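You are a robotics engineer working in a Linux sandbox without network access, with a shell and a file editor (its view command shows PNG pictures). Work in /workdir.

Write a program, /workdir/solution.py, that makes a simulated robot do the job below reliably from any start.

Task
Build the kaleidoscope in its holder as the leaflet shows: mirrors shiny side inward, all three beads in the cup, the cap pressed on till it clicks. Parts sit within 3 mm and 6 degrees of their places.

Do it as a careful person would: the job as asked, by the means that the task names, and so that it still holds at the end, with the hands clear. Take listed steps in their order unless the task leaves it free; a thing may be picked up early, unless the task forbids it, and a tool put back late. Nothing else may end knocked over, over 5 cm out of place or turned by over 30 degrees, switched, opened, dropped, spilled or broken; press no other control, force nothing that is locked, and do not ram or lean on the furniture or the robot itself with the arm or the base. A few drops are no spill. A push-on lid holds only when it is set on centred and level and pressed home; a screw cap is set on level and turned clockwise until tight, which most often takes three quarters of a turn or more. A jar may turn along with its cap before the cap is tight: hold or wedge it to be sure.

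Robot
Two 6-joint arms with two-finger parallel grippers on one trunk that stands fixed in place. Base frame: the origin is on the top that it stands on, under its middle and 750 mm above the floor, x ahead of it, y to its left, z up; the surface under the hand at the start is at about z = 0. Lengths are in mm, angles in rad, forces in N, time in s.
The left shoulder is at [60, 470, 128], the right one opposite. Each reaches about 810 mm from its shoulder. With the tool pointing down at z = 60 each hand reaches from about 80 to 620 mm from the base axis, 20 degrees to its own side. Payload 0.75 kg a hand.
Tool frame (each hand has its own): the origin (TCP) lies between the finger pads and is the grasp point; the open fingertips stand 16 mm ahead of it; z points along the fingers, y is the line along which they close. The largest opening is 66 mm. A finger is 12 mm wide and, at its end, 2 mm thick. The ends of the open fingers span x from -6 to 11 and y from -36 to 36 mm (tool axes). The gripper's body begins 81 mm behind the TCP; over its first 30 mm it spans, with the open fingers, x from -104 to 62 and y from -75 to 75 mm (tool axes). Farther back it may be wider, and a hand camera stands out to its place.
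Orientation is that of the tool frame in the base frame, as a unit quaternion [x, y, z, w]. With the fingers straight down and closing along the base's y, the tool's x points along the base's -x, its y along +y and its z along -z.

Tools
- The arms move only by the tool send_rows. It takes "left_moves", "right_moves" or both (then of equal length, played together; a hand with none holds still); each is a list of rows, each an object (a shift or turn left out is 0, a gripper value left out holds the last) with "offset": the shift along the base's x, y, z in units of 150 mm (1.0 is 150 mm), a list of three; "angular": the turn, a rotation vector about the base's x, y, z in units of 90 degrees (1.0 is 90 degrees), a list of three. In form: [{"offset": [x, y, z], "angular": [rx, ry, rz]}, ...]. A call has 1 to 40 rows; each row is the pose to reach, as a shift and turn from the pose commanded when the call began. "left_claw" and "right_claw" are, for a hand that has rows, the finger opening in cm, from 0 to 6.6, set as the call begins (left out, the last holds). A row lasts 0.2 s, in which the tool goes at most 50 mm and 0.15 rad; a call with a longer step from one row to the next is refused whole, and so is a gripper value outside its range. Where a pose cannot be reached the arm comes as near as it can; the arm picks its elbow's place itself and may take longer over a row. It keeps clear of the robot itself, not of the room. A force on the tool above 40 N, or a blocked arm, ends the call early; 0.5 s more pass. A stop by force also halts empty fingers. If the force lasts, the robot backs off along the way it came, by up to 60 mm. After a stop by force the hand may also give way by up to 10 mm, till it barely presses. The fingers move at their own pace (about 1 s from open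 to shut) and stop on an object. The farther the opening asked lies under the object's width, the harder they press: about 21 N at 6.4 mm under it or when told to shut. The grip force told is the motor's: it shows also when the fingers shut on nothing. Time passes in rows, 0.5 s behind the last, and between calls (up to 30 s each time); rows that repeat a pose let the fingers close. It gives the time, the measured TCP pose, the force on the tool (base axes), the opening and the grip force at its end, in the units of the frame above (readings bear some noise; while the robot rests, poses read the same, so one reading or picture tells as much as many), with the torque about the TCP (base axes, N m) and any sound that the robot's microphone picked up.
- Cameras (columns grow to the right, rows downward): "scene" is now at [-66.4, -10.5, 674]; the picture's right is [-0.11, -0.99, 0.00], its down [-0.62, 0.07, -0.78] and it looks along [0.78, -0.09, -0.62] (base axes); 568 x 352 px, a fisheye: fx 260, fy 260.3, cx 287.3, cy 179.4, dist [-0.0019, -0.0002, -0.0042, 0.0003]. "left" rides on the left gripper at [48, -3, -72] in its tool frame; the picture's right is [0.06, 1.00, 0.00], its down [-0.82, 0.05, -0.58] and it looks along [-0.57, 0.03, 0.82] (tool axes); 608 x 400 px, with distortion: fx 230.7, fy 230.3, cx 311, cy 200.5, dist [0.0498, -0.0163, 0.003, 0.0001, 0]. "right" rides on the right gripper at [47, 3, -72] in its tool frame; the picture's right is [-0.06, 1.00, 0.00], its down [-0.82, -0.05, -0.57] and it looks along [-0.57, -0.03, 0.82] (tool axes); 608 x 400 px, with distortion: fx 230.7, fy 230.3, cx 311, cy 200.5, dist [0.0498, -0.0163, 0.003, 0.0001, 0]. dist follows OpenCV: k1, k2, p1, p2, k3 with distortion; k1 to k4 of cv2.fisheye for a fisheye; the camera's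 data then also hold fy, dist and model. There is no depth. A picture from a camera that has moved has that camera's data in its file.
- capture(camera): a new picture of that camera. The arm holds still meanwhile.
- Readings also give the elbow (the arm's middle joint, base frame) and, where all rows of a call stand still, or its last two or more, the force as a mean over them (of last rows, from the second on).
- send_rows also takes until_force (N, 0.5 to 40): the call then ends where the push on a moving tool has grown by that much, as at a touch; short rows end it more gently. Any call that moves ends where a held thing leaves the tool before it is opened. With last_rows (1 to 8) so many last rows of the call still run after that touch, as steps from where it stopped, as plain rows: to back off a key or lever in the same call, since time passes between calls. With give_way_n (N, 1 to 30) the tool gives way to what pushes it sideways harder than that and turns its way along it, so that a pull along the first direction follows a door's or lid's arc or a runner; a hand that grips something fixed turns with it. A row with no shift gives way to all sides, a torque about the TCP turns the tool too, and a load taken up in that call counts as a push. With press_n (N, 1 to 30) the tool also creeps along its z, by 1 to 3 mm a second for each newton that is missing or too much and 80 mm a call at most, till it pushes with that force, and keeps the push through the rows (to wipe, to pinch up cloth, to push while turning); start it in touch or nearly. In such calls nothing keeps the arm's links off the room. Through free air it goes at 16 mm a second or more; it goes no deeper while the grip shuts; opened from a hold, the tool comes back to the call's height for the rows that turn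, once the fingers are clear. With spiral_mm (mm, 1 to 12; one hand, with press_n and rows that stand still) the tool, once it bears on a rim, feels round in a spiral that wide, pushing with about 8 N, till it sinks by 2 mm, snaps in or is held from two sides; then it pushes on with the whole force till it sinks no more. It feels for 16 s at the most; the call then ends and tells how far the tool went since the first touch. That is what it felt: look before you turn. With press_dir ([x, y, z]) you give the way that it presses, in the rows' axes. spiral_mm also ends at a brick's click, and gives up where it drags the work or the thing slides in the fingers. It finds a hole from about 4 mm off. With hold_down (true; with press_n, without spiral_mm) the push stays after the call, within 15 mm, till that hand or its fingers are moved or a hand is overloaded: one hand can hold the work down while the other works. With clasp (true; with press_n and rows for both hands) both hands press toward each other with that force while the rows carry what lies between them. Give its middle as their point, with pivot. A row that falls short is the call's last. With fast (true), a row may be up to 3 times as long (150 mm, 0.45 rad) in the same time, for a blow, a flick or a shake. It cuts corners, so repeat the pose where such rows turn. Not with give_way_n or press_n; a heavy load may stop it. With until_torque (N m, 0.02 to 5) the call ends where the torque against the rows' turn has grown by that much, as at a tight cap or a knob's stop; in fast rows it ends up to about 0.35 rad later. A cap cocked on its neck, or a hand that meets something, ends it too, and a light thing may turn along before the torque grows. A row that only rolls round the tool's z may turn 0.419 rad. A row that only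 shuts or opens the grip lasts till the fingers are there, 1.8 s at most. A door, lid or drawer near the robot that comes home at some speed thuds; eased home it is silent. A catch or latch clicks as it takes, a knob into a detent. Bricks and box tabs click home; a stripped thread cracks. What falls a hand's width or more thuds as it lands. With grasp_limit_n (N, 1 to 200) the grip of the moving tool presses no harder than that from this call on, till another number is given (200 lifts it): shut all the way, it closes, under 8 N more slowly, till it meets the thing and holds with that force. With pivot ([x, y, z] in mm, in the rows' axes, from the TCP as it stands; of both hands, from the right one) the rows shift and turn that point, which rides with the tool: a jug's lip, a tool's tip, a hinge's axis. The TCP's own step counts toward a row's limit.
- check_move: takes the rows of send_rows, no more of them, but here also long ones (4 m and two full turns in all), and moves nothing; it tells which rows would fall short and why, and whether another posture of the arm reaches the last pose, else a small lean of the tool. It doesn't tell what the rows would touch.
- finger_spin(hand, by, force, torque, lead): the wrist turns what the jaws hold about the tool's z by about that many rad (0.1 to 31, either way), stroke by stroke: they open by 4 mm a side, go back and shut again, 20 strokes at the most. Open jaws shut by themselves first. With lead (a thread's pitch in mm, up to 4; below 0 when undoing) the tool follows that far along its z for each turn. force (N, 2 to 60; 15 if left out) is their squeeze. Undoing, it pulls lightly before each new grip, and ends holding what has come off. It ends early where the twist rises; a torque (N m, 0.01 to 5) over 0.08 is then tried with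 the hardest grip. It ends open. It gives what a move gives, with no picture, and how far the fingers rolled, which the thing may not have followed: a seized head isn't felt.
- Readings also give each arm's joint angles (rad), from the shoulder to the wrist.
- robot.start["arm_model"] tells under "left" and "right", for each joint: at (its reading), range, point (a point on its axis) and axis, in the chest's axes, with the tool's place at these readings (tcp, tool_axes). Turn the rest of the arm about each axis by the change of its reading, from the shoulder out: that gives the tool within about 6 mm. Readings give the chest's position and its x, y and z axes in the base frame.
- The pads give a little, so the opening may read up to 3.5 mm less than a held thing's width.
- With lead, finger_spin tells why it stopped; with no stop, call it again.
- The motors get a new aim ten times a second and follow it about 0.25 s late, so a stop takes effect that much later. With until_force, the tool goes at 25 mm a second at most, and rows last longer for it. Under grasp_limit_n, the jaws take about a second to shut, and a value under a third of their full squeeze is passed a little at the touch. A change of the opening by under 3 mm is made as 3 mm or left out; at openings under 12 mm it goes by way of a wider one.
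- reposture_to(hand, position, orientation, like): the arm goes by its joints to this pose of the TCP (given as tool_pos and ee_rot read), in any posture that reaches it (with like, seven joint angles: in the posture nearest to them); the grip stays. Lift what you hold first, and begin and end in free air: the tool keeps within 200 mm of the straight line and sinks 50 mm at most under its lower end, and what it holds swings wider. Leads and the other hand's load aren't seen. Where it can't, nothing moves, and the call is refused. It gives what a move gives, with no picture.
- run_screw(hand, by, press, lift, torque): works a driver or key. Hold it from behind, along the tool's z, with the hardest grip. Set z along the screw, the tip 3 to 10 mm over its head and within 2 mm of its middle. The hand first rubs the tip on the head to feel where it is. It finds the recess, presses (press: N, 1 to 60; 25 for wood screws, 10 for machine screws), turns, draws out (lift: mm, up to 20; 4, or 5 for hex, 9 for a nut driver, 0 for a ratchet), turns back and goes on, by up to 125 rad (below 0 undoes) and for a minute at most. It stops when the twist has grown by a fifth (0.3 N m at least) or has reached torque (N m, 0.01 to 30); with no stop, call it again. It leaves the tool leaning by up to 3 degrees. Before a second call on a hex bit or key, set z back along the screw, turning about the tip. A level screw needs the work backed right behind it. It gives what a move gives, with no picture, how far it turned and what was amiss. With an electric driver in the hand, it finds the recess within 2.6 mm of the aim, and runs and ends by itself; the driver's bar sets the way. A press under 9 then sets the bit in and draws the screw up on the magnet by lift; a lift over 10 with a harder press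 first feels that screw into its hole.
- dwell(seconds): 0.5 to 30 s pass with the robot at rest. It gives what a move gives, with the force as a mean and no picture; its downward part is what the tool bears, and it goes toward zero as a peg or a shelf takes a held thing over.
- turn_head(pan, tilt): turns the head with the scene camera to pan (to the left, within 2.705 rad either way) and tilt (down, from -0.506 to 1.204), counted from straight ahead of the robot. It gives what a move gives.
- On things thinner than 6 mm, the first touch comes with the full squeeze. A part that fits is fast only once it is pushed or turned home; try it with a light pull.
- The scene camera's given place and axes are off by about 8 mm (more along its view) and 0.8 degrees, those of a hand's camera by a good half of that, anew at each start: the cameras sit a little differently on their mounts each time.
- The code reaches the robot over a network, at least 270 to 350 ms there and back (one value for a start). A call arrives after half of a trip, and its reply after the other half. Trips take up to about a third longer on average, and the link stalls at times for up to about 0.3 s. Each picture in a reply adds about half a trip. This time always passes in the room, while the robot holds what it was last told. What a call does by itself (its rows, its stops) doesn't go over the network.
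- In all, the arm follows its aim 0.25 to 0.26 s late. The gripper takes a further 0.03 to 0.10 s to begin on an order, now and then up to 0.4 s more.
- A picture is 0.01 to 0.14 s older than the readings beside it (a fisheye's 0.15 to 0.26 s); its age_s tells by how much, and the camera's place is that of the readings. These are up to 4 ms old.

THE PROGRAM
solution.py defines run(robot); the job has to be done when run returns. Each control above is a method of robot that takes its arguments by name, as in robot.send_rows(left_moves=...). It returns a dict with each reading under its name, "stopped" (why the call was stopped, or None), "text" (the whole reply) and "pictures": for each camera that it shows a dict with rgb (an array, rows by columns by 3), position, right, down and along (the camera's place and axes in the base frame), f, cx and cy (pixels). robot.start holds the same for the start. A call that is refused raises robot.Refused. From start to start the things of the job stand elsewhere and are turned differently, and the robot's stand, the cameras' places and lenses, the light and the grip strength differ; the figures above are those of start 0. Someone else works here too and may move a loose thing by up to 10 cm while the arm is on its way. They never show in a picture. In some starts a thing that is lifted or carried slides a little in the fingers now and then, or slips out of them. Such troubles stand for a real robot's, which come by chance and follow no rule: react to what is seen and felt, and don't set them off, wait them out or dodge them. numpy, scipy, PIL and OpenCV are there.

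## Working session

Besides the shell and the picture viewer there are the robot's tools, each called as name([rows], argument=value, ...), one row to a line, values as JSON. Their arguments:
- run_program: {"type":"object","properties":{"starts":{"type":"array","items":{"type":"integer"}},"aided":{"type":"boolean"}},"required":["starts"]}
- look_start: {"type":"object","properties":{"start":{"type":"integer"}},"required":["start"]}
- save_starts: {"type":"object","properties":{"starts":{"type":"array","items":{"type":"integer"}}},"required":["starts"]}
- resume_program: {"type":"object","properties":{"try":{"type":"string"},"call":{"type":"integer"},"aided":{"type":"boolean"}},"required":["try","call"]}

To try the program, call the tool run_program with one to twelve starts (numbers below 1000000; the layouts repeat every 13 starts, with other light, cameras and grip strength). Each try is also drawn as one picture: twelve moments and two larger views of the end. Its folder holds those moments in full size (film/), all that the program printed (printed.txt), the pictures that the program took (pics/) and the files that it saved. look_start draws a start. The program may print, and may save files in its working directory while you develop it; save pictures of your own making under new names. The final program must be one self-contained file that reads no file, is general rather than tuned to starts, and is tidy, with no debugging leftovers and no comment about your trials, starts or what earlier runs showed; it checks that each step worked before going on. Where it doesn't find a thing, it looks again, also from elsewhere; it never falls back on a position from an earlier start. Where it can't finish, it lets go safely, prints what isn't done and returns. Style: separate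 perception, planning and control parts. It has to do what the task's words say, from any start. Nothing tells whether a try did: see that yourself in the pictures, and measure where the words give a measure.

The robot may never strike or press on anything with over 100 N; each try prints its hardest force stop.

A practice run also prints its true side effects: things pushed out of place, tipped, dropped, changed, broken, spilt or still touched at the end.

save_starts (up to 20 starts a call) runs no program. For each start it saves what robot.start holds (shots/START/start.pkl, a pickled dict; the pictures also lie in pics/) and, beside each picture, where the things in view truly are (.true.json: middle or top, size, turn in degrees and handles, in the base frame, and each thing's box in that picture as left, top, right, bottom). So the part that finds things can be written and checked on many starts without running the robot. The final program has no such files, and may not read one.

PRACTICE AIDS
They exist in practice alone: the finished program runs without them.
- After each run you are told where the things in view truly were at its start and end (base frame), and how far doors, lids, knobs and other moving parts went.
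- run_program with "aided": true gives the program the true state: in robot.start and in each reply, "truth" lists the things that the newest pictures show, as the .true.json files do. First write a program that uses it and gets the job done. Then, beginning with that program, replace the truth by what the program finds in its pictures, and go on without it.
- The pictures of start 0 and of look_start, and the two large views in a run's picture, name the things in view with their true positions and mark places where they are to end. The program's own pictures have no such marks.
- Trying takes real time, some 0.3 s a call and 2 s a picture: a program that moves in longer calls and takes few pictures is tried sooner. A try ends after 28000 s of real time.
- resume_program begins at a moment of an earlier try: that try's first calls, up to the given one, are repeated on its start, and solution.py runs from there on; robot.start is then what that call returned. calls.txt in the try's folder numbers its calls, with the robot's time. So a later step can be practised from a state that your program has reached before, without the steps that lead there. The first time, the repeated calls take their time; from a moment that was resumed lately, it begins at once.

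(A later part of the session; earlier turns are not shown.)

```bash
cd /workdir; cat src/c_views.py src/d_calibration.py
```

```text
# ======================================================================================
# Perception: pictures and edges
# ======================================================================================
# Colours are logarithms of red, green and blue relative to the grey board. An edge test
# rates, from 0 to 1, the pair of colours found inside and outside of a model's edge.

Shot = namedtuple('Shot', 'picture opening')
Edge = namedtuple('Edge', 'points tangents outward test')
Match = namedtuple('Match', 'points pixels normals misses expected')


def warmth(colour):
    return colour[..., 0] - colour[..., 2]


def redness(colour):
    return colour[..., 0] - colour[..., 1]


def greenness(colour):
    return colour[..., 1] - np.maximum(colour[..., 0], (colour[..., 0] + colour[..., 2]) / 2)


def yellowness(colour):
    return np.minimum(colour[..., 0], colour[..., 1]) - colour[..., 2]


def blueness(colour):
    return colour[..., 2] - (colour[..., 0] + colour[..., 1]) / 2


def lightness(colour):
    return colour.max(-1)


def lit(colour):
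    return ramp(lightness(colour), -1.1, -0.75)


def greyish(colour):
    return lit(colour) * ramp(np.ptp(colour, axis=-1), 0.42, 0.27)


def warm_on_board(inner, outer):
    return ramp(warmth(inner) - warmth(outer), 0.03, 0.13) * greyish(outer) * lit(inner)


def board_on_table(inner, outer):
    brighter = ramp(outer[..., 0] - inner[..., 0], -0.25, -0.05)
    return warm_on_board(outer, inner) * ramp(redness(outer), 0.6, 0.4) * brighter


def wood_on_board(inner, outer):
    return warm_on_board(inner, outer) * ramp(redness(inner), 0.7, 0.5)


def tube_edge(inner, outer):
    return ramp(blueness(inner), 0.2, 0.4) * ramp(blueness(outer), 0.25, 0.15) * lit(outer)


def finger_edge(inner, outer):
    return ramp(lightness(outer) - lightness(inner), 0.4, 0.7) * ramp(lightness(inner), -0.5, -0.8)


def straight_edge(start, end, outward, test, step):
    start, end = np.asarray(start, float), np.asarray(end, float)
    count = max(2, int(np.linalg.norm(end - start) / step))
    points = start + (np.arange(count)[:, None] + 0.5) / count * (end - start)
    return Edge(points, np.tile(unit(end - start), (count, 1)), np.tile(outward, (count, 1)), test)


def rectangle_edges(xs, ys, z, test, step):
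    sides = [straight_edge([x, ys[0], z], [x, ys[1], z], way * X, test, step)
             for x, way in zip(xs, (-1, 1))]
    return sides + [straight_edge([xs[0], y, z], [xs[1], y, z], way * Y, test, step)
                    for y, way in zip(ys, (-1, 1))]


def circle_edge(radius, z, test, count=48, inward=False):
    angles = np.arange(count) * 2 * np.pi / count
    radial = np.column_stack([np.cos(angles), np.sin(angles), 0 * angles])
    return Edge(radius * radial + z * Z, np.cross(Z, radial), -radial if inward else radial, test)


def part_of(edge, keep):
    return Edge(edge.points[keep], edge.tangents[keep], edge.outward[keep], edge.test)


def carried(pose, edge):
    turn = pose[:3, :3].T
    return Edge(place(pose, edge.points), edge.tangents @ turn, edge.outward @ turn, edge.test)


def facing(edge, eye):
    return ((eye - edge.points) * edge.outward).sum(1) > 0


def rim_outline(eye, radius, z, way, test, count=48):
    """The part of a cylinder's top (way 1) or bottom (way -1) rim that bounds its image."""
    rim = circle_edge(radius, z, test, count)
    keep = facing(rim, eye) != (way * (eye[2] - z) > 0)
    return part_of(rim._replace(outward=rim.outward + way * Z), keep)


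def side_outlines(eye, radius, low, high, test, step=4.0):
    """The two straight lines that bound a cylinder's image."""
    distance = np.hypot(eye[0], eye[1])
    if distance < 1.2 * radius:
        return []
    angles = np.arctan2(eye[1], eye[0]) + np.array([1, -1]) * np.arccos(radius / distance)
    ways = np.column_stack([np.cos(angles), np.sin(angles), 0 * angles])
    return [straight_edge(radius * way + low * Z, radius * way + high * Z, way, test, step)
            for way in ways]


def cylinder_outline(eye, radius, low, high, test, count=48):
    return [rim_outline(eye, radius, high, 1, test, count),
            rim_outline(eye, radius, low, -1, test, count),
            *side_outlines(eye, radius, low, high, test)]


class View:
    """A picture together with the pose and the lens of its camera."""

    def __init__(self, picture, pose, lens=(0.0, 0.0, 0.0)):
        self.rgb = picture['rgb'].astype(np.float32)
        self.fisheye = picture['model'] == 'fisheye'
        self.distortion = np.array(picture['dist'], float)
        self.focal = np.array([picture['f'], picture['fy']])
        self.centre = np.array([picture['cx'], picture['cy']])
        self.pose, self.lens = pose, np.array(lens, float)
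        self.grey = np.median(self.rgb[::4, ::4].reshape(-1, 3), 0) + 1
        self.hidden = np.zeros(self.rgb.shape[:2], np.uint8)

    def eye(self, frame=None):
        """Where the camera is, seen from a frame."""
        return origin(self.pose if frame is None else inverse(frame) @ self.pose)

    def project(self, points):
        local = (points - origin(self.pose)) @ self.pose[:3, :3]
        flat = local[..., :2] / np.maximum(local[..., 2:], 1e-3)
        square = (flat ** 2).sum(-1, keepdims=True) + 1e-12
        if self.fisheye:
            angle = np.arctan(np.sqrt(square))
            stretch = np.polyval([*self.distortion[::-1], 1], angle ** 2)
            bent = flat * angle * stretch / np.sqrt(square)
        else:
            k1, k2, p1, p2 = self.distortion[:4]
            square = np.minimum(square, 3)
            bent = (flat * (1 + k1 * square + k2 * square ** 2 + 2 * (flat @ [[p2], [p1]]))
                    + square * [p2, p1])
        return bent * self.focal * (1 + self.lens[0]) + self.centre + self.lens[1:]

    def sees(self, points, border=4):
        local = unit((points - origin(self.pose)) @ self.pose[:3, :3])
        pixels = self.project(points)
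        size = np.array(self.rgb.shape[1::-1])
        within = ((pixels > border) & (pixels < size - 1 - border)).all(-1)
        within &= local[..., 2] > (0.3 if self.fisheye else 0.51)
        return within & (self.sample(pixels, self.hidden) == 0)

    def hide(self, pixels):
        cv2.fillPoly(self.hidden, [np.clip(pixels, -9999, 9999).astype(np.int32)], 255)

    def sample(self, pixels, image=None):
        """Values of the picture, or of an image of its size, at pixels of any shape."""
        image = self.rgb if image is None else image
        flat = np.clip(pixels.reshape(-1, 2), -9, 9999).astype(np.float32)
        padded = np.pad(flat, ((0, -len(flat) % 512 + 512), (0, 0))).reshape(-1, 512, 2)
        values = cv2.remap(image, padded, None, cv2.INTER_LINEAR, borderMode=cv2.BORDER_REPLICATE)
        values = values.reshape(-1, *image.shape[2:])[:len(flat)]
        return values.reshape(pixels.shape[:-1] + image.shape[2:])

    def colour(self, rgb):
        return np.log(rgb / self.grey + 0.03)

    def colour_at(self, points):
        return self.colour(self.sample(self.project(points)))

    def balance(self):
        """Takes the board, where it is not in the sun, for grey; says whether any of it shows."""
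        x, y = grid(np.linspace(BOARD_X[0] + 10, BOARD_X[1] - 10, 40),
                    np.linspace(BOARD_Y[0] + 10, BOARD_Y[1] - 10, 90))
        points = np.column_stack([x, y, np.full(len(x), BOARD_TOP)])
        rgb = self.sample(self.project(points[self.sees(points)])) + 1
        colour = np.log(rgb)
        bright = lightness(colour) > np.percentile(np.log(self.rgb.max(2) + 1), 90) - 1.1
        plain = bright & (np.ptp(colour, axis=1) < 0.5)
        if plain.sum() < 15:
            return False
        plain &= np.abs(warmth(colour) - np.percentile(warmth(colour[plain]), 25)) < 0.08
        if plain.any():
            self.grey = np.median(rgb[plain], 0)
        return bool(plain.any())

    def trace(self, edge, reach):
        """Looks for a model's edge up to reach pixels to either side of where it should be."""
        edge = part_of(edge, self.sees(edge.points))
        pixels = self.project(edge.points)
        along = unit(self.project(edge.points + 0.1 * edge.tangents) - pixels)
        normals = along[:, ::-1] * [1, -1]
        outward = self.project(edge.points + 0.1 * edge.outward) - pixels
        normals *= np.sign((outward * normals).sum(1, keepdims=True))
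        steps = np.arange(-reach - 3, reach + 3.01, 0.5)
        across = pixels[:, None] + steps[:, None] * normals[:, None]
        rgb = np.mean([self.sample(across + side * along[:, None]) for side in (-1, 0, 1)], 0)
        colour = self.colour(rgb)
        slope = np.linalg.norm((rgb[:, 4:] - rgb[:, :-4]) / self.grey, axis=2)[:, 2:-2]
        before, here, after = slope[:, :-2], slope[:, 1:-1], slope[:, 2:]
        rating = edge.test(colour[:, :-10], colour[:, 10:])
        offsets = steps[5:-5]
        score = ((here >= before) & (here > after)) * np.minimum(here, 0.3) * rating
        score *= np.exp(-0.5 * (offsets / (reach + 1)) ** 2)
        best = np.arange(len(pixels)), score.argmax(1)
        curve = np.minimum(before[best] - 2 * here[best] + after[best], -1e-6)
        misses = offsets[best[1]] + 0.25 * (before[best] - after[best]) / curve
        found = (score[best] > 0.025) & (rating[best] > 0.25)
        return Match(edge.points[found], pixels[found], normals[found], misses[found], len(pixels))

    def match(self, edges, reach):
        matches = [self.trace(edge, reach) for edge in edges]
        columns = list(zip(*matches))
        return Match(*map(np.concatenate, columns[:4]), sum(columns[4]))

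    def sensitivity(self, match, frame):
        """How far matched points move across their edges as a frame carries them (n x 6)."""
        moved = self.project(match.points[:, None] + 0.01 * frame[:3, :3].T) - match.pixels[:, None]
        slopes = (moved * match.normals[:, None]).sum(2) / 0.01
        return np.hstack([slopes, np.cross(place(inverse(frame), match.points), slopes)])


def robust_step(slopes, misses, prior, current, noise):
    """The change of the unknowns that explains most misses, and what the misses tell of them."""
    step = np.zeros(len(current))
    for scale in noise * np.array([3, 2, 1, 1]):
        weights = 1 / (scale ** 2 + (misses - slopes @ step) ** 2)
        information = slopes.T @ (slopes * weights[:, None])
        step = np.linalg.solve(information + prior, slopes.T @ (weights * misses) - prior @ current)
    return step, information


def narrowing(reach):
    """Search ranges in pixels for the rounds of a fit."""
    reaches = [2, 2]
    while reaches[0] < reach:
        reaches.insert(0, int(np.ceil(reaches[0] * 1.6)))
    return reaches
# ======================================================================================
# Perception: where the cameras and the arms truly are
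# ======================================================================================

FINGER_LINES = (([8.82, 2.14, 16], [16.16, 17.83, -20], [1, 0.5, 0]),
                ([-1.57, -0.03, 16], [-14.48, 3.59, -20], [-1, -1, 0]))


def board_edges(eye):
    """Edges of everything that is fixed on the board."""
    edges = rectangle_edges(BOARD_X, BOARD_Y, BOARD_TOP, board_on_table, 10)
    edges += rectangle_edges(LABEL_X, LABEL_Y, BOARD_TOP, warm_on_board, 8)
    for x, y in RINGS:
        ring = cylinder_outline(eye - [x, y, 0], RING_RADIUS, BOARD_TOP, RING_TOP, wood_on_board, 10)
        edges += [carried(shift([x, y, 0]), edge) for edge in ring[:2]]
    return edges + cylinder_outline(eye, HOLDER_RADIUS, BOARD_TOP, HOLDER_TOP, wood_on_board, 36)


def tube_edges(eye):
    rim = rim_outline(eye, TUBE_RADIUS, TUBE_TOP, 1, tube_edge)
    return [rim, *side_outlines(eye, TUBE_RADIUS, HOLDER_TOP + 5, TUBE_TOP, tube_edge, 5)]


def untouched_board_edges(eye):
    return board_edges(eye) + tube_edges(eye)


def finger_edges(opening):
    edges = []
    for (tip, root, outward), way in itertools.product(FINGER_LINES, (1, -1)):
        ends = (np.array([tip, root]) + opening / 2 * Y) * [1, way, 1]
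        edge = straight_edge(*ends, np.multiply(outward, [1, way, 1]), finger_edge, 2.5)
        edges.append(part_of(edge, slice(1, None)))
    return edges


def hide_fingers(view, mount, opening):
    """Marks what the hand's own fingers cover."""
    tool = view.pose @ inverse(mount)
    for way in (1, -1):
        corners = (np.array([line[:2] for line in FINGER_LINES]) + opening / 2 * Y) * [1, way, 1]
        (outer_tip, outer_root), (inner_tip, inner_root) = view.project(place(tool, corners))
        view.hide(np.array([outer_root + [way * 900, 0], outer_root, outer_tip, inner_tip,
                            inner_tip + 9 * (inner_root - inner_tip), [way * 999, 999]]))


def locate_camera(view, model, covariance, reach):
    """Moves a view's pose and lens until the model's edges fit, from several starts if in doubt.

    Returns what the edges alone say, as an information matrix and the offset from the
    fitted pose and lens that they would favour, and how many of them fit.
    """
    pose, lens, prior = view.pose, view.lens, np.linalg.inv(covariance)

    def descend(change):
        for pixels in narrowing(min(reach, 16)):
            view.pose, view.lens = pose @ from_twist(change[:6]), lens + change[6:]
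            match = view.match(model(view.eye()), pixels)
            spread = ((match.pixels - view.centre) * match.normals).sum(1)
            slopes = np.column_stack([-view.sensitivity(match, view.pose), spread, match.normals])
            step, information = robust_step(slopes, match.misses, prior, change, max(0.5, pixels / 7))
            change = change + step
        return int((np.abs(match.misses - slopes @ step) < 0.8).sum()), change, information

    others = 0 if reach < 12 else int(min(reach / 4, 7))
    starts = np.random.default_rng(0).multivariate_normal(np.zeros(9), covariance, others)
    count, change, information = max(map(descend, [np.zeros(9), *starts, *-starts]),
                                     key=lambda fit: fit[0] - fit[1] @ prior @ fit[1] / 2)
    view.pose, view.lens = pose @ from_twist(change[:6]), lens + change[6:]
    information = information / 2 + 1e-3 * prior
    return information, np.linalg.solve(information, prior @ change / 2), count


class Calibration:
    """Fits one arm's errors to all that its camera has seen of the board and of its fingers."""

    Sighting = namedtuple('Sighting', 'joints pose lens favoured information')
    UNMODELLED = np.diag(np.array([0.3, 0.3, 0.3, 0.001, 0.001, 0.001, 1e-5, 1e-3, 1e-3]) ** 2)

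    def __init__(self, model):
        self.model = model
        self.forget()

    def forget(self):
        self.sightings, self.covariance = [], np.diag(self.model.SPREAD ** 2)
        self.model.errors = np.zeros(len(self.covariance))

    def linearised(self, joints, pose, lens):
        """Offset of the modelled camera from a pose and lens, and its slope over the errors.

        Without joints the pose is that of the camera on the tool.
        """
        model, steps = self.model, 1e-3 * self.model.SPREAD
        errors = model.errors + np.vstack([0 * steps, np.diag(steps)])
        cameras = model.mount(errors) if joints is None else model.camera(joints, errors)
        offsets = np.hstack([to_twist(inverse(pose) @ cameras), errors[:, model.LENS] - lens])
        return offsets[0], (offsets[1:] - offsets[0]).T / steps

    def sight(self, view, joints, model):
        """Fits a view to a model's edges and learns from it; returns how many of them fit."""
        pose, lens = view.pose, view.lens
        slopes = self.linearised(joints, pose, lens)[1]
        covariance = slopes @ self.covariance @ slopes.T + 2 * self.UNMODELLED
        doubt = np.sqrt(np.diag(covariance))
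        reach = 2.5 * view.focal[0] * (doubt[:2].max() / (90 if joints is None else 300)
                                       + doubt[3:5].max())
        information, favoured, count = locate_camera(view, model, covariance, reach)
        if joints is not None and DEBUG > 1: print('  sight', self.model.side, 'reach %.1f' % reach, count, to_twist(inverse(pose) @ view.pose) * [1, 1, 1, 57, 57, 57])  #D
        if count < 20:
            view.pose, view.lens = pose, lens
            return count
        information = np.linalg.inv(np.linalg.inv(information) + self.UNMODELLED)
        self.sightings.append(self.Sighting(joints, view.pose, view.lens, favoured, information))
        self.refit()
        return count

    def view_of(self, shot):
        """A picture as a view from where its camera is believed to have been."""
        model = self.model
        joints = model.read_picture(shot.picture)
        view = View(shot.picture, model.camera(joints), model.errors[model.LENS])
        hide_fingers(view, model.mount(), shot.opening)
        view.balance()
        return view

    def look(self, shot, landmarks=board_edges):
        """Learns from a picture and returns it as a view."""
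        self.sight(self.view_of(shot), self.model.read_picture(shot.picture), landmarks)
        return self.view_of(shot)

    def look_at_fingers(self, shot):
        view = View(shot.picture, self.model.mount(), self.model.errors[self.model.LENS])
        view.grey = self.view_of(shot).grey
        self.sight(view, None, lambda eye: finger_edges(shot.opening))

    def survey(self, shots):
        """Calibrates afresh from pictures taken with empty fingers; returns them as views."""
        for first in range(len(shots)):
            self.forget()
            for shot in shots[first:] + shots[:first] + shots[first:first + 1]:
                self.look_at_fingers(shot)
                self.look(shot, untouched_board_edges)
            views = [self.view_of(shot) for shot in shots]
            matches = [view.match(untouched_board_edges(view.eye()), 2) for view in views]
            share = np.mean([(np.abs(match.misses) < 1).sum() / (match.expected + 1) for match in matches])
            if DEBUG: print('  survey', self.model.side, first, 'share %.2f' % share, 'errors %.1f' % np.abs(self.model.errors / self.model.SPREAD).max())  #D
            if share > 0.6:
                return views
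        raise Trouble(f'the {self.model.side} camera does not make out the board')

    def refit(self):
        """One robust Gauss-Newton step over all sightings."""
        model = self.model
        prior = np.diag(model.SPREAD ** -2.0)
        curvature, gradient = prior.copy(), prior @ model.errors
        for seen in self.sightings:
            offset, slopes = self.linearised(seen.joints, seen.pose, seen.lens)
            cost = offset @ seen.information @ offset
            weight = 1.0 if seen is self.sightings[-1] else 1 / (1 + cost / 25)
            pull = weight * slopes.T @ seen.information
            curvature += pull @ slopes
            gradient += pull @ (offset - seen.favoured)
        self.covariance = np.linalg.inv(curvature)
        model.errors = model.errors - self.covariance @ gradient
```

```bash
cd /workdir; cat src/e_things.py src/f_space.py src/g_plans.py
```

```text
# ======================================================================================
# Perception: the board, the leaflet and the parts
# ======================================================================================


def sweep(view, edges, poses, gap):
    """Rates many poses of a model by the colours at a gap to either side of its edges."""
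    ratings = []
    for edge in edges:
        inner, outer = (view.colour_at(place(poses, edge.points + way * gap * edge.outward))
                        for way in (-1, 1))
        ratings.append(edge.test(inner, outer))
    return np.hstack(ratings).mean(1)


def cooler_inside(inner, outer):
    return ramp(warmth(outer) - warmth(inner), 0.02, 0.25)


def find_board(picture):
    """The board's pose in the robot's frame and the scene picture as a view in the board's."""
    view = View(picture, camera_pose(picture))
    outline = rectangle_edges(BOARD_X, BOARD_Y, BOARD_TOP, cooler_inside, 70)
    axis = straight_edge(60 * Z, 130 * Z, X, lambda inner, _: ramp(blueness(inner), 0.3, 0.6), 20)
    board = shift([450, 0, 0])
    for span, step in ((240, 10), (12, 2)):
        x, y = grid(*[np.arange(-span, span + 1, step)] * 2)
        poses = board @ shift(np.column_stack([x, y, 0 * x]))
        ratings = sweep(view, outline, poses, step + 3) + sweep(view, [axis], poses, 0) / 2
        board = poses[ratings.argmax()]
    if DEBUG > 1: print('board', ratings.max())  #D
    if ratings.max() < 0.7:
        raise Trouble('the board is not in sight')
    view.pose = inverse(board) @ view.pose
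    view.balance()
    doubt = np.array([8, 8, 10, 0.015, 0.015, 0.015, 0.003, 0.5, 0.5])
    locate_camera(view, untouched_board_edges, np.diag(doubt ** 2), 8)
    return board, view
# ======================================================================================
# Planning: free space and routes
# ======================================================================================
# An arm is a set of balls, each with the gap that it needs. A clearance is the smallest
# ratio of true gap to needed gap: 1 is comfortable, 0 is a touch.

Obstacle = namedtuple('Obstacle', 'pose half round')
Load = namedtuple('Load', 'name pose')

# x, y (outward from the pad), z, radius, needed gap
FINGER_BALLS = np.array([[3.4 + x, y, z, radius, need]
                         for spread, y, z, radius, need in ((4, 1, 15, 1.3, 3), (5, 2.2, 10, 2.4, 3),
                                                            (6, 4, 3, 4, 4), (7.5, 6, -7, 6.5, 4),
                                                            (9.5, 9, -20, 9.5, 5), (16, 11, -38, 13, 6),
                                                            (16, 12, -58, 15, 8))
                         for x in (-spread, 0, spread)])
BODY_BALLS = np.array([[x, y, -88, 18, 12] for x in (-15, 20) for y in range(-60, 61, 24)]
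                      + [[49, y, -77, 20, 9] for y in (-12, 12)]
                      + [[x, 0, -104, 30, 12] for x in (-80, -45)]
                      + [[0, 0, z, 38, 12] for z in (-125, -160, -200)], float)
UPPER_ARM_BALLS = np.array([[0, 0, z, 30, 15] for z in range(90, 301, 35)], float)
FOREARM_BALLS = np.array([[x, 0, 0, 34, 15] for x in range(0, 281, 40)], float)
FINGERTIPS = 18
TRAVEL_GAP = 18.0
JOINT_LEVERS = np.array([600.0, 600.0, 450.0, 200.0, 230.0, 110.0])


def hand_balls(opening):
    fingers = (FINGER_BALLS + [0, opening / 2, 0, 0, 0])[:, None] * [[1] * 5, [1, -1, 1, 1, 1]]
    return np.vstack([fingers.reshape(-1, 5), BODY_BALLS])


def part_shape(name, pose):
    if name.startswith('mirror'):
        return Obstacle(pose, MIRROR_SIZE / 2, False)
    return Obstacle(pose, np.array([RADIUS[name], RADIUS[name], HEIGHT[name] / 2]), True)


def load_balls(load):
    half = part_shape(*load).half
    radius = np.clip(half.min(), 6, 11)
    axes = [np.linspace(-inner, inner, int(2 * inner / radius / 1.5) + 2)
            for inner in np.maximum(half - radius, 0)]
    points = np.unique(np.column_stack(grid(*axes)), axis=0)
    return np.column_stack([place(load.pose, points), np.tile([radius, 3], (len(points), 1))])


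def upright_cylinder(x, y, radius, top):
    return Obstacle(shift([x, y, top / 2]), np.array([radius, radius, top / 2]), True)


def gaps(points, obstacle):
    """Signed distances from points to an obstacle."""
    local = np.abs((points - origin(obstacle.pose)) @ obstacle.pose[:3, :3])
    if obstacle.round:
        local = np.stack([np.hypot(local[..., 0], local[..., 1]), local[..., 2]], -1)
    beyond = local - (obstacle.half[1:] if obstacle.round else obstacle.half)
    return np.linalg.norm(np.maximum(beyond, 0), axis=-1) + np.minimum(beyond.max(-1), 0)


def arm_balls(model, joints, opening, load=None):
    """Centres (... x n x 3), radii and needed gaps of an arm's balls."""
    frames = model.frames(joints)
    hand = hand_balls(opening) if load is None else np.vstack([hand_balls(opening), load_balls(load)])
    groups = ((6, hand), (2, FOREARM_BALLS), (1, UPPER_ARM_BALLS))
    centres = [place(frames[..., link, :, :], balls[:, :3]) for link, balls in groups]
    sizes = np.vstack([balls[:, 3:] for _, balls in groups])
    return np.concatenate(centres, -2), sizes[:, 0], sizes[:, 1]


class Space:
    """Where one arm may be, with a given opening and load, among obstacles and the other arm."""

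    ARM_TO_ARM = 40.0

    def __init__(self, model, obstacles, opening, load=None, other_arm=None):
        self.model, self.obstacles, self.opening, self.load = model, obstacles, opening, load
        self.other_arm = other_arm

    def clearance(self, joints, least_need=0.0):
        """Clearances of postures (n x 6); fingertips may touch the board unless on the move."""
        valid = ~np.isnan(joints).any(-1)
        result = np.full(valid.shape, -np.inf)
        if not valid.any():
            return result
        centres, radii, needs = arm_balls(self.model, joints[valid], self.opening, self.load)
        nearest = centres[..., 2] - BOARD_TOP
        if not least_need:
            nearest[:, :FINGERTIPS] = np.inf
        for obstacle in self.obstacles:
            nearest = np.minimum(nearest, gaps(centres, obstacle))
        result[valid] = ((nearest - radii) / np.maximum(needs, least_need)).min(1)
        if self.other_arm is not None:
            theirs, their_radii = self.other_arm[0][::2], self.other_arm[1][::2]
            apart = np.linalg.norm(centres[:, ::2, None] - theirs, axis=-1)
            apart = (apart - radii[::2, None] - their_radii).min((1, 2))
            result[valid] = np.minimum(result[valid], apart / self.ARM_TO_ARM)
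        return result

    def route(self, start, goal):
        """Corners of the shortest free path found between two postures, or None."""
        nodes = np.vstack([start, goal, self.detours(start, goal)])
        ends = self.clearance(nodes[:2], TRAVEL_GAP)
        lengths = np.linalg.norm((nodes[:, None] - nodes) * JOINT_LEVERS, axis=2)
        vias = range(2, len(nodes))
        paths = [(0, 1), *((0, i, 1) for i in vias),
                 *((0, i, j, 1) for i, j in itertools.permutations(vias, 2))]
        paths.sort(key=lambda path: lengths[path[:-1], path[1:]].sum() + 40 * len(path))
        known = {}

        def free(i, j):
            if (i, j) not in known:
                known[i, j] = self.passable(nodes[i], nodes[j], nodes[:2], ends)
            return known[i, j]

        for path in paths:
            legs = list(zip(path, path[1:]))
            if free(*legs[0]) and free(*legs[-1]) and all(free(*leg) for leg in legs):
                return nodes[list(path)]
            if len(known) > 600:
                break
        return None

    def passable(self, first, last, ends, end_clearances):
        """Whether a leg is clear; near the path's ends it need only be as clear as they are."""
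        count = int(np.linalg.norm((last - first) * JOINT_LEVERS) / 12) + 3
        joints = np.linspace(first, last, count)
        away = np.linalg.norm((joints[:, None] - ends) * JOINT_LEVERS, axis=2)
        wanted = np.minimum(1, (end_clearances - 0.15 + away / 250).min(1))
        if self.load is not None and self.load.name not in BEADS:
            tilts = tilt_of(self.model.tool(np.vstack([ends, joints])) @ self.load.pose)
            if tilts[2:].max() > tilts[:2].max() + 25:
                return False
        return bool((self.clearance(joints, TRAVEL_GAP) >= wanted).all())

    def detours(self, start, goal):
        """Clear postures above, behind and between two postures."""
        tools = self.model.tool(np.array([start, goal]))
        poses = []
        for tool in tools:
            homeward = unit((origin(self.model.base) - origin(tool)) * [1, 1, 0])
            poses += [shift(up * Z + back * homeward) @ tool
                      for up in (0, 30, 70, 130, 200) for back in (0, 50, 120) if up or back]
        random = np.random.default_rng(0)
        headings = np.degrees(np.arctan2(tools[:, 1, 2], tools[:, 0, 2]))
        leans = 180 - tilt_of(tools)
        for _ in range(120):
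            share = random.uniform()
            spot = share * origin(tools[0]) + (1 - share) * origin(tools[1]) + random.normal(0, 70, 3)
            spot[2] = random.uniform(180, 400)
            heading = np.dot([share, 1 - share], headings) + random.normal(0, 15)
            poses.append(shift(spot) @ pointing(heading, np.dot([share, 1 - share], leans)))
        joints = self.model.solve(np.array(poses))
        return joints[self.clearance(joints, TRAVEL_GAP) > 1][:70]
# ======================================================================================
# Planning: grasps, placements and viewpoints
# ======================================================================================

Pick = namedtuple('Pick', 'score side tool opening')

FINGER_CORNER = np.array([8.4, 0.0, 16.0])
PAD = np.array([3.4, 0.0, 9.0])
APPROACH, LIFT, HOVER_GAP = 65.0, 35.0, 14.0
# Where the fingers' lowest corner takes a part: so far past its axis and above its underside.
GRIP = {'collar': (3.0, 5.0), 'cup': (3.0, 15.0), 'cap': (3.0, 19.0), 'mirror': (4.0, 101.0),
        **dict.fromkeys(BEADS, (0.5, 1.8))}
SEAT = {'collar': 87.0, 'cup': 152.0, 'cap': 153.5, **dict.fromkeys(BEADS, 172.0)}


def kind_of(name):
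    return 'mirror' if name.startswith('mirror') else name


def height_of(name):
    return MIRROR_SIZE[2] if kind_of(name) == 'mirror' else HEIGHT[name]


def slot_pose(facing):
    """A seated mirror whose shiny side looks toward a heading."""
    return yawed(facing) @ shift([-SLOT_APOTHEM, 0, SEATED_TOP - MIRROR_SIZE[2] / 2])


def raised(pose, height):
    return shift(height * Z) @ pose


def backed_off(tool, distance):
    return tool @ shift(-distance * Z)


class Scene:
    """Where things are believed to be."""

    def __init__(self):
        self.parts, self.built, self.leaflet = {}, {}, None

    def top(self):
        """Height of what has been built so far."""
        return max([TUBE_TOP] + [pose[2, 3] + height_of(name) / 2 for name, pose in self.built.items()])

    def obstacles(self, without=(), tube=True):
        things = [upright_cylinder(0, 0, HOLDER_RADIUS, HOLDER_TOP)]
        if tube:
            things.append(upright_cylinder(0, 0, TUBE_RADIUS, TUBE_TOP))
            things += [part_shape(name, pose) for name, pose in self.built.items()
                       if name in ('collar', 'cup', 'cap') and name not in without]
        things += [upright_cylinder(x, y, RING_RADIUS, RING_TOP) for x, y in RINGS]
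        things += [Obstacle(shift([x, y, 15]), np.array([10.0, 21.0, 8.0]), False) for x, y in STANDS]
        things += [part_shape(name, pose) for name, pose in self.parts.items() if name not in without]
        if self.leaflet is not None:
            slope = self.leaflet @ about(1, -np.radians(LEAFLET_LEAN))
            length = LEAFLET_HEIGHT / np.cos(np.radians(LEAFLET_LEAN))
            things.append(Obstacle(slope @ shift([-4, 0, length / 2]),
                                   np.array([8, LEAFLET_WIDTH / 2 + 4, length / 2]), False))
            things.append(Obstacle(self.leaflet @ shift([-135, 0, 80]), np.array([60, 155, 80]), False))
        return things


def rate(space, *tool_sets):
    """Scores for candidates, each of which has to take all its poses; -inf if one is not free."""
    postures = [space.model.solve(tools) for tools in tool_sets]
    reached = ~np.isnan(np.sum(postures, (0, 2)))
    postures = [np.where(reached[:, None], joints, np.nan) for joints in postures]
    clearance = np.min([space.clearance(joints) for joints in postures], 0)
    room = np.nan_to_num(np.min([space.model.room(joints) for joints in postures], 0))
    score = 1.5 * np.minimum(clearance, 1) + 0.3 * np.minimum(clearance, 2.5) + 4 * np.minimum(room, 0.28)
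    return np.where(clearance > 0.15, score, -np.inf)


def grip_poses(name, headings, leans):
    """Tool poses in a part's frame for taking it from these sides."""
    past, above = GRIP[kind_of(name)]
    corner = yawed(headings) @ shift([past, 0, above - height_of(name) / 2])
    return corner @ pointing(0, leans) @ shift(-FINGER_CORNER)


def ways_in(scene, name, facing=None, spot=(0.0, 0.0)):
    """Candidate ways for a part onto the tube, as its poses above, halfway and on its seat.

    A round part may come with any turn. A mirror may start tipped in its own plane, about its
    lower end, which shortens the reach. Each way comes with a cost.
    """
    half = height_of(name) / 2
    if facing is None:
        seats = shift([*spot, SEAT[name]]) @ yawed(np.arange(-180, 180, 5))
        rise = max(scene.top() + HOVER_GAP + half - SEAT[name], HOVER_GAP)
        return np.array([raised(seats, rise), raised(seats, rise / 2), seats]), 0.0
    tips = np.array([0, 2, -2, 4, -4, 6, -6, 9, -9])
    seats = np.tile(slot_pose(facing), (len(tips), 1, 1))
    rise = TUBE_TOP + HOVER_GAP + 2 * half - SEATED_TOP
    above = raised(seats, rise) @ shift(-half * Z) @ about(0, np.radians(tips)) @ shift(half * Z)
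    return np.array([above, raised(seats, rise - 60), seats]), np.abs(tips) / 12


def tools_for(name, poses, held):
    """Tool poses that bring a held part to poses; a mirror only as deep as the fingers can go."""
    tools = poses @ inverse(held)
    if kind_of(name) == 'mirror':
        corner = place(tools, FINGER_CORNER[None])[..., 0, 2]
        tools = shift(np.multiply.outer(np.maximum(TUBE_TOP + 2.5 - corner, 0), Z)) @ tools
    return tools


def plan_placement(model, scene, name, held, facing=None, spot=(0.0, 0.0)):
    """Score and part poses of the best way in for a part that is held thus."""
    ways, costs = ways_in(scene, name, facing, spot)
    width = 2 * RADIUS[name] if facing is None else 30.0
    space = Space(model, scene.obstacles(tube=False), min(width + 10, FULL_OPENING))
    scores = rate(space, *tools_for(name, ways, held)) - costs
    return scores.max(), ways[:, scores.argmax()]


def ready_pose(name, tool, share=1.0):
    """Where the hand waits before it takes a part, or a share of the way back there."""
    if kind_of(name) == 'mirror':
        return raised(tool, share * LIFT)
    return backed_off(tool, share * APPROACH)


def rate_picks(model, scene, name, tools, opening, without):
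    space = Space(model, scene.obstacles(without), opening)
    return rate(space, tools, ready_pose(name, tools, 0.5), ready_pose(name, tools), raised(tools, LIFT))


def best_of(picks, name):
    best = max(picks, key=lambda pick: pick.score)
    if best.score == -np.inf:
        raise Trouble(f'there is no free way to take the {name}')
    return best


def plan_round_pick(models, scene, name, shunned=()):
    """The best way to take a round part such that the same hand can also put it on."""
    steps = np.arange(20, 53, 4)
    headings, leans = grid(np.arange(-120, 121, 8), steps)
    tools = scene.parts[name] @ grip_poses(name, headings, leans)
    opening = 36.0 if name in BEADS else FULL_OPENING
    picks = []
    for model in models:
        placing = [plan_placement(model, scene, name, inverse(grip))[0]
                   for grip in grip_poses(name, 0 * steps, steps)]
        scores = rate_picks(model, scene, name, tools, opening, [name])
        scores += np.tile(placing, len(tools) // len(steps))
        radial = origin(scene.parts[name]) - origin(model.base)
        off_radial = np.abs(headings - np.degrees(np.arctan2(radial[1], radial[0])))
        scores -= np.abs(leans - 30) / 40 + off_radial / 150
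        for earlier in shunned:
            scores -= 0.5 * (earlier.side == model.side) * (tools[:, :3, 2] @ earlier.tool[:3, 2] > 0.99)
        picks.append(Pick(scores.max(), model.side, tools[scores.argmax()], opening))
    return best_of(picks, name)


def plan_mirror_pick(models, scene, name, facing, gone=(), placings=None):
    """The best way to take a mirror, by its faces or its edges, for one slot."""
    leans = np.arange(20, 63, 2.5)
    picks, placings = [], {} if placings is None else placings
    for model, heading in itertools.product(models, (0, 90, 180, -90)):
        grips = grip_poses(name, np.full(len(leans), heading), leans)
        by_faces = heading % 180 != 0
        tools, opening = scene.parts[name] @ grips, 30.0 if by_faces else 48.0
        scores = rate_picks(model, scene, name, tools, opening, [name, *gone])
        for i in np.flatnonzero(scores > -np.inf):
            key = model.side, heading, i, facing
            if key not in placings:
                placings[key] = plan_placement(model, scene, name, inverse(grips[i]), facing)[0]
            scores[i] += placings[key]
        scores += 0.3 * by_faces - np.abs(leans - 35) / 80
        picks.append(Pick(scores.max(), model.side, tools[scores.argmax()], opening))
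    return max(picks, key=lambda pick: pick.score)


def plan_mirrors(models, scene, names, facings):
    """Which mirror to take next, and for which slot, so that the others can follow."""
    picks, placings = {}, {}

    def score(*step):
        if step not in picks:
            picks[step] = plan_mirror_pick(models, scene, *step, placings)
        return max(picks[step].score, -20)

    def worth(sequence):
        scores = [score(name, facing, frozenset(earlier for earlier, _ in sequence[:i]))
                  for i, (name, facing) in enumerate(sequence)]
        return sum(scores) + min(scores) + 1e-3 * scores[0]

    sequences = [list(zip(order, slots)) for order in itertools.permutations(names)
                 for slots in itertools.permutations(facings)]
    if DEBUG > 1: print(max(sequences, key=worth))  #D
    return max(sequences, key=worth)[0]


def plan_view(space, target, distances, liking, rolls=(0, 45, -45, 90, -90, 135, -135, 165, -165)):
    """The posture that best shows a target to a hand's camera, above the gap between the fingers.

    liking rates the directions (n x 3) from the camera to the target.
    """
    headings, leans, rolls, distances = grid(np.arange(-150, 151, 12), np.arange(0, 81, 10),
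                                             rolls, distances)
    turns, mount = pointing(headings, leans, rolls), space.model.mount()
    ways = (turns @ mount)[:, :3, :3] @ unit(np.array([0, -0.25, 1]))
    tools = shift(target - distances[:, None] * ways - turns[:, :3, :3] @ origin(mount)) @ turns
    joints = space.model.solve(tools)
    scores = liking(ways) - np.abs(rolls) / 900 - (distances - distances.min()) / 400
    scores = np.where(np.isnan(joints).any(1), -np.inf, scores)
    scores += 2 * np.minimum(np.nan_to_num(space.model.room(joints)), 0.15)
    for batch in np.array_split(np.argsort(-scores), len(scores) // 60):
        free = batch[space.clearance(joints[batch], TRAVEL_GAP) > 1.3]
        if len(free):
            return joints[free[0]]
    raise Trouble(f'the {space.model.side} camera cannot get a view of a place')


def toward(heading, dip):
    """A liking for views toward a heading and so many degrees below the level."""
    way = pointing(heading, 90 - dip)[:3, 2]
    return lambda ways: -2 * np.arccos(np.clip(ways @ way, -1, 1))
```

```bash
cd /workdir; cat src/h_control.py dev1.py devtail.py lg.py tr.py
```

```text
# ======================================================================================
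# Control
# ======================================================================================


class Stopped(Trouble):
    """The robot ended a move early."""


class Arm:
    """Moves one soft arm, leading its joints' sag and friction and correcting by its readings."""

    SAG = np.array([0.0, 2.85, 3.6, 15.0, 9.0, 0.0]) / 1000
    FRICTION = np.array([2.7, 12.5, 9.0, 4.5, 4.5, 6.0]) / 1000
    STIFFNESS = np.array([43.0, 265.0, 227.0, 10.0, 37.0, 10.4])
    JITTER = np.array([0.8, 0.8, 1.2, 2.5, 2.5, 2.5]) / 1000
    TURN_LEVER = 90.0
    SUBSETS = np.array(list(itertools.product((0.0, 1.0), repeat=6)))

    def __init__(self, robot, side):
        self.robot, self.side = robot, side
        self.model = ArmModel(robot.start, side)
        self.calibration = Calibration(self.model)
        self.load, self.heard = None, []
        self.take(robot.start)
        self.forget_aim()

    def take(self, reply):
        self.joints = self.model.read(reply)
        self.opening = reply[f'{self.side}_grip_width']
        self.force = np.array(reply[f'{self.side}_ft_force'])
        self.heard.append(reply['text'])

    def forget_aim(self):
        """Guesses what the motors are told from where the arm is."""
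        self.aim = self.joints - self.SAG * gravity_torques(self.joints)
        self.play, self.aim_known = np.zeros(6), False

    @property
    def tool(self):
        return self.model.tool(self.joints)

    def fix_aim(self):
        """Commands the guessed aim outright, so that it is known again. Needs free air."""
        pose = self.model.shoulder @ forward(self.aim)
        try:
            self.take(self.robot.reposture_to(
                hand=self.side, position=origin(pose).tolist(), like=self.model.as_read(self.aim),
                orientation=Rotation.from_matrix(pose[:3, :3]).as_quat().tolist()))
        except self.robot.Refused:
            return
        self.aim_known = True

    def send(self, aims, **options):
        """Plays a list of joint aims as rows."""
        while len(aims):
            first, poses = forward(self.aim), forward(aims[:40])
            shifts = origin(poses) - origin(first)
            turns = to_twist(poses @ inverse(first))[:, 3:]
            count = 1 + np.argmax(np.append(np.linalg.norm(turns[1:], axis=1) > 2.7, True))
            rows = [{'offset': (offset / 150).tolist(), 'angular': (turn / (np.pi / 2)).tolist()}
                    for offset, turn in zip(shifts[:count], turns)]
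            before = self.joints
            try:
                reply = self.robot.send_rows(**{f'{self.side}_moves': rows}, **options)
            except self.robot.Refused as refusal:
                raise Stopped(f'a move of the {self.side} arm was refused: {refusal}') from refusal
            self.take(reply)
            if reply['stopped'] or 'out of reach' in reply['text']:
                self.forget_aim()
                print('STOP', reply['text'])  #D
                raise Stopped(f'the {self.side} arm stopped: {reply["stopped"] or "out of reach"}')
            told, went = aims[count - 1] - self.aim, self.joints - before
            self.play = np.clip(self.play + (told - went) / self.FRICTION, -1, 1)
            last = aims[count - 1] - (aims[count - 4] if count > 3 else self.aim)
            driven = (np.abs(went) > 0.004) & (went * last > 0)
            self.play[driven] = np.sign(went[driven])
            self.aim, aims = aims[count - 1], aims[count:]

    def travel(self, corners, pace=1.0):
        """Goes through a route's corners at speed, without feedback."""
        fine = np.vstack([corners[:1]] + [np.linspace(a, b, 41)[1:]
                                          for a, b in zip(corners, corners[1:])])
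        tools = forward(fine)
        steps = to_twist(inverse(tools[:-1]) @ tools[1:])
        effort = np.max([np.linalg.norm(steps[:, :3], axis=1) / 36,
                         np.linalg.norm(steps[:, 3:], axis=1) / 0.11,
                         np.abs(np.diff(fine, axis=0)).max(1) / 0.16], 0) / pace
        covered = np.append(0, np.cumsum(effort))
        count = int(covered[-1]) + 5
        speeds = np.minimum(1, 0.25 * np.minimum(np.arange(1, count + 1), np.arange(count, 0, -1)))
        marks = np.cumsum(speeds) / speeds.sum() * covered[-1]
        path = np.column_stack([np.interp(marks, covered, column) for column in fine.T])
        play, aims = self.play, []
        for previous, joints in zip(np.vstack([corners[:1], path]), path):
            play = np.clip(play + np.clip((joints - previous) / 0.003, -0.8, 0.8), -1, 1)
            aims.append(joints - self.SAG * gravity_torques(joints) + self.FRICTION * play)
        stray = self.aim - (corners[0] - self.SAG * gravity_torques(corners[0])
                            + self.FRICTION * self.play)
        self.send(np.array(aims) + np.outer(np.clip(1 - np.arange(1, count + 1) / 5, 0, 1), stray))

    def miss(self, pose, point):
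        """How far a point on the tool and the tool's turn are from a pose, in world axes."""
        tool = self.tool
        return np.append((place(pose, point[None]) - place(tool, point[None]))[0],
                         to_twist(pose @ inverse(tool))[3:])

    def step_to(self, pose, point, **options):
        """One short move, made with those joints whose moving does more good than harm."""
        goal = self.model.solve(pose)
        if np.isnan(goal).any():
            raise Trouble(f'the {self.side} arm cannot reach a pose on its way')
        lever = jacobian(goal, point) * np.repeat([1, self.TURN_LEVER], 3)[:, None]
        wanted = lever @ (goal - self.joints)
        levers = lever * self.SUBSETS[:, None]
        moves = np.linalg.solve(np.swapaxes(levers, 1, 2) @ levers + np.eye(6),
                                (wanted @ levers)[..., None])[..., 0]
        jitter = self.JITTER * (1 + np.abs(np.sign(moves) - self.play)) * self.SUBSETS
        cost = (((moves @ lever.T - wanted) ** 2).sum(1)
                + ((jitter * np.linalg.norm(lever, axis=0)) ** 2).sum(1) / 2)
        cost[0] = np.inf
        move = moves[cost.argmin()]
        lead = 0.9 * self.FRICTION * (np.sign(move) - self.play) * (move != 0)
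        sag = self.SAG * (gravity_torques(self.joints + move) - gravity_torques(self.joints))
        count = int(max(np.linalg.norm(wanted) / 6, np.abs(move).max() / 0.06)) + 1
        shares = np.append(np.arange(1, count + 1) / count, 1)
        self.send(self.aim + lead + np.outer(shares, move - sag), **options)

    def settle(self, pose, point, tolerance=0.7, tries=6, height=1.5):
        """Corrects until a point on the tool is within a tolerance sideways and in height."""
        for attempt in range(tries + 1):
            miss = self.miss(pose, point)
            there = (np.hypot(*miss[:2]) < tolerance and abs(miss[2]) < height
                     and np.linalg.norm(miss[3:]) < 0.012 + 0.004 * tolerance)
            if there or attempt == tries:
                if DEBUG: print('    settle', attempt, np.round(miss * [1, 1, 1, 57, 57, 57], 1))  #D
                return there
            self.step_to(pose, point)

    def glide(self, start, end, point, stride=12.0, lag=6.0):
        """Moves along a straight line in corrected strides; says whether nothing held it up."""
        way = origin(end) - origin(start)
        count = int(np.linalg.norm(way) / stride) + 1
        turn = np.append(0 * X, to_twist(inverse(start) @ end)[3:])
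        behind = 0.0
        for share in np.arange(1, count + 1) / count:
            pose = shift(share * way) @ start @ from_twist(share * turn)
            self.step_to(pose, point)
            was_behind, behind = behind, self.miss(pose, point)[:3] @ unit(way)
            if DEBUG > 1: print('    glide', np.round(origin(pose), 1), np.round(self.miss(pose, point) * [1, 1, 1, 57, 57, 57], 1), self.force)  #D
            if behind > lag and was_behind > lag / 2:
                return False
        return True

    def set_opening(self, opening, force=200.0):
        """Opens or shuts the fingers and waits for them."""
        options = {f'{self.side}_claw': float(np.clip(opening, 0, FULL_OPENING) / 10)}
        self.send(self.aim[None], grasp_limit_n=force, **options)
        for _ in range(3):
            before = self.opening
            self.send(np.tile(self.aim, (2, 1)))
            if abs(self.opening - before) < 0.3:
                break

    def look(self, fingers=False):
        """A picture of the hand's camera, located; it also improves the calibration."""
        picture = self.robot.capture(camera=self.side)['pictures'][self.side]
        return self.calibration.look(picture, self.opening if fingers else None)
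import json
def scene_of(T,sc,O):
    nb=0
    for t in T:
        c=shift(np.array(t['centre'])-O); n=t['name']
        if n=='mirror strip':
            if c[2,3]<70 and abs(c[1,3])>100: sc.parts['mirror %d'%round((-c[1,3]-170)/60)]=c
        elif n=='glass bead':
            if not any(np.linalg.norm(origin(c)-origin(sc.parts[b]))<8 for b in BEADS if b in sc.parts) and c[2,3]<50:
                free=[b for b in BEADS if b not in sc.parts and b not in sc.built]
                if free: sc.parts[free[0]]=c
        elif 'leaflet' in n: c[2,3]=0; sc.leaflet=c@yawed(t['yaw']-90)@shift([96.5,0,0])
        elif n.split()[-1] in('collar','cup','cap') and n.split()[-1] not in sc.built: sc.parts[n.split()[-1]]=c@about(1,-np.radians(t['tilt']))
PARK=np.array([0.25,-0.15,-0.05,0,1.6,0])
class J:
    def __init__(s,robot):
        s.r=robot; s.arms={h:Arm(robot,h) for h in SIDES}; s.sc=Scene(); s.models=[a.model for a in s.arms.values()]
    def other(s,a): return s.arms['left' if a.side=='right' else 'right']
    def space(s,a,without=()):
        o=s.other(a); return Space(a.model,s.sc.obstacles(without),a.opening,a.load,arm_balls(o.model,o.joints,o.opening,o.load))
    def go(s,a,q,without=(),**k):
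        if q.shape==(4,4): q=a.model.solve(q)
        path=s.space(a,without).route(a.joints,q)
        if path is None: raise Trouble('no route')
        a.travel(path,**k); print('  go',len(path),(a.miss(a.model.tool(q),PAD)*[1,1,1,57,57,57]).round(1))
    def parkq(s,a): return PARK*[-SIDES[a.side],1,1,1,1,1]
    def look(s,a,tag,fingers=False):
        s.r.tag=tag; s.r.extra=lambda:dict(models=pickle.dumps(s.models),load=a.load and tuple(a.load),O=s.O,opening=a.opening); return a.look(fingers)
    def tell(s,word):
        for t in s.r.truth:
            if word in t['name']: print('   truth',t['name'],np.array(t['centre'])-s.O,t['yaw'],t['tilt'])
    def survey(s):
        for a in s.arms.values():
            a.travel(np.array([a.joints,s.parkq(a)])); a.fix_aim()
        s.r.turn_head(pan=0.0,tilt=0.9); s.r.tag='scene'; s.r.capture(camera='scene')
        s.O=np.array([t for t in s.r.truth if 'tube' in t['name']][0]['centre'])*[1,1,0]
        for m in s.models: m.base=shift(-s.O)@m.shoulder
        scene_of(s.r.truth,s.sc,s.O)
        for a in s.arms.values():
            w=SIDES[a.side]; s.look(a,'park',True)
            for (x,y),d,hd,dip,rolls in(((60,260),330,-w*20,70,(0,)),((60,110),330,-w*50,60,(0,)),((70,90),300,-w*40,88,(160,-160)),((-50,170),280,180,80,(160,-160)),((60,230),230,-w*30,45,(0,))):
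                q=plan_view(s.space(a),np.array([x,w*y,BOARD_TOP]),[d],toward(hd,dip),rolls)
                s.go(a,q); s.look(a,'survey',True); scene_of(s.r.truth,s.sc,s.O)
            s.go(a,s.parkq(a))
    def pick(s,name,p):
        a=s.arms[p.side]; print('PICK',name,p.side,round(p.score,1),'call',s.r.n)
        if np.abs(s.other(a).joints-s.parkq(s.other(a))).max()>0.1: s.go(s.other(a),s.parkq(s.other(a)))
        a.set_opening(p.opening)
        s.go(a,ready_pose(name,p.tool)); s.look(a,'ready '+name)
        a.settle(ready_pose(name,p.tool),PAD,1.5)
        a.glide(ready_pose(name,p.tool),ready_pose(name,p.tool,.45),PAD); s.look(a,'half '+name)
        a.settle(ready_pose(name,p.tool,.45),PAD,1)
        a.glide(ready_pose(name,p.tool,.45),p.tool,PAD,8); a.settle(p.tool,PAD,1,3,1.0); s.look(a,'open '+name)
        a.set_opening(0); print('  width',a.opening); s.look(a,'shut '+name)
        a.load=Load(name,inverse(a.tool)@s.sc.parts.pop(name))
        t=a.tool; a.glide(t,raised(t,LIFT),PAD,lag=30); s.look(a,'lifted '+name); s.tell(kind_of(name).split()[-1]); print('  believed',origin(a.tool@a.load.pose))
        return a
    def put(s,a,facing=None,spot=(0,0)):
        name,held=a.load; sc,way=plan_placement(a.model,s.sc,name,held,facing,spot); T=tools_for(name,way,held); word=kind_of(name).split()[-1]
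        pt=place(held,np.array([[0,0,-height_of(name)/2]]))[0]
        s.go(a,T[0]); s.look(a,'hover '+name); a.settle(T[0],pt); s.look(a,'hover '+name); s.tell(word); print('  believed',origin(a.tool@held))
        o=s.other(a)
        if facing is not None:
            back=yawed(facing)[:3,0]
            q=plan_view(s.space(o),np.array([0,0,175.]),[150,190],lambda w:1.2*np.minimum(np.abs(w@back),.7)+0.2*(w@back>0)-2*np.abs(w[:,2]+.45))
        else: q=plan_view(s.space(o),np.array([0,0,160.]),[170,210],lambda w:-2*np.abs(w[:,2]+.45))
        s.go(o,q); s.look(o,'watch '+name)
        try:
            ok=a.glide(T[0],T[1],pt,8) and a.glide(T[1],T[2],pt,10); print('  down',ok,a.miss(T[2],pt),a.force)
        except Stopped as e: print(e)
        s.look(o,'watch down '+name); s.look(a,'down '+name); s.tell(word)
        a.set_opening(a.opening+10); a.load=None; s.sc.built[name]=way[2]; s.look(o,'watch free '+name); s.tell(word)
        t=a.tool; a.glide(t,backed_off(t,45) if name!='collar' else backed_off(t,70),PAD,20,lag=30); s.look(a,'after '+name)
        print([l for h in a.heard for l in h.split('\n') if 'sound' in l or 'heard' in l or 'click' in l or 'thud' in l]); a.heard.clear()
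        return o
    def inspect(s,o,tag):
        a=s.other(o); s.go(a,s.parkq(a))
        s.go(o,plan_view(s.space(o),np.array([0,0,s.sc.top()]),[125,150],lambda w:-10*np.hypot(w[:,0],w[:,1]))); s.look(o,tag)
def run(robot):
    j=J(Tap(robot)); j.survey(); fs=list(SLOT_FACINGS)
    while fs:
        n,f=plan_mirrors(j.models,j.sc,[n for n in j.sc.parts if 'mirror' in n],fs); fs.remove(f)
        o=j.put(j.pick(n,plan_mirror_pick(j.models,j.sc,n,f)),f); j.inspect(o,'inside'); j.tell('mirror')
    for n in('collar','cup',*BEADS,'cap'):
        o=j.put(j.pick(n,plan_round_pick(j.models,j.sc,n)),spot=(0,0) if n not in BEADS else 10*yawed(120*BEADS.index(n))[:2,0])
        if n in('cup',BEADS[2],'cap'): j.inspect(o,'inside')
import pickle, time, sys, numpy as np
sys.path.insert(0,'/workdir')
np.set_printoptions(precision=2,suppress=True,linewidth=170)
class Tap:
    def __init__(s,robot):
        s._r=robot; s.start=robot.start; s.Refused=robot.Refused; s.n=0; s.truth=robot.start.get('truth'); s.f=open('log.pkl','wb'); s.tag=None; s.extra=lambda:None
        pickle.dump(('start',0,{},robot.start,None,None),s.f)
    def __getattr__(s,name):
        if name.startswith('_'): raise AttributeError(name)
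        f=getattr(s._r,name)
        def call(**kw):
            s.n+=1
            r=f(**kw)
            if r.get('truth'): s.truth=r['truth']
            pickle.dump((name,s.n,kw,r,s.tag,s.extra() if name=='capture' else None),s.f); s.f.flush()
            return r
        return call
    def __getstate__(s): return {'n':s.n}
    def __setstate__(s,d): s.__dict__.update(d)
import pickle
def load(run):
    out=[]
    with open(f'/workdir/runs/{run}/log.pkl','rb') as f:
        while True:
            try: out.append(pickle.load(f))
            except EOFError: return out
from lib import *
import json,pickle
def things(s):
    T={}
    for k in(s,s+13):
      for c in ['scene','left','right']:
        for t in json.load(open(f'/workdir/shots/{k}/pics/000_{c}.true.json'))['things']:
            T.setdefault((t['name'],tuple(np.round(np.array(t['centre'])/8)) if t['name'] in('glass bead','mirror strip') else 0),t)
    return list(T.values())
def scene_of(T):
    O=np.array([t for t in T if 'board' in t['name']][0]['centre'])*[1,1,0]-[60,0,0]
    sc=Scene(); nb=nm=0
    for t in T:
        c=shift(np.array(t['centre'])-O); n=t['name']
        if n=='mirror strip': sc.parts[f'mirror {nm}']=c; nm+=1
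        elif n=='glass bead':
            if nb<3: sc.parts[BEADS[nb]]=c; nb+=1
        elif 'leaflet' in n: c[2,3]=0; sc.leaflet=c@yawed(t['yaw']-90)@shift([96.5,0,0])
        elif n.split()[-1] in('collar','cup','cap'): sc.parts[n.split()[-1]]=c@about(1,-np.radians(t['tilt']))
    return sc,O
def describe(T):
    z=T[:3,2]; return 'az %4.0f lean %2.0f'%(np.degrees(np.arctan2(z[1],z[0])),np.degrees(np.arccos(-z[2])))
```

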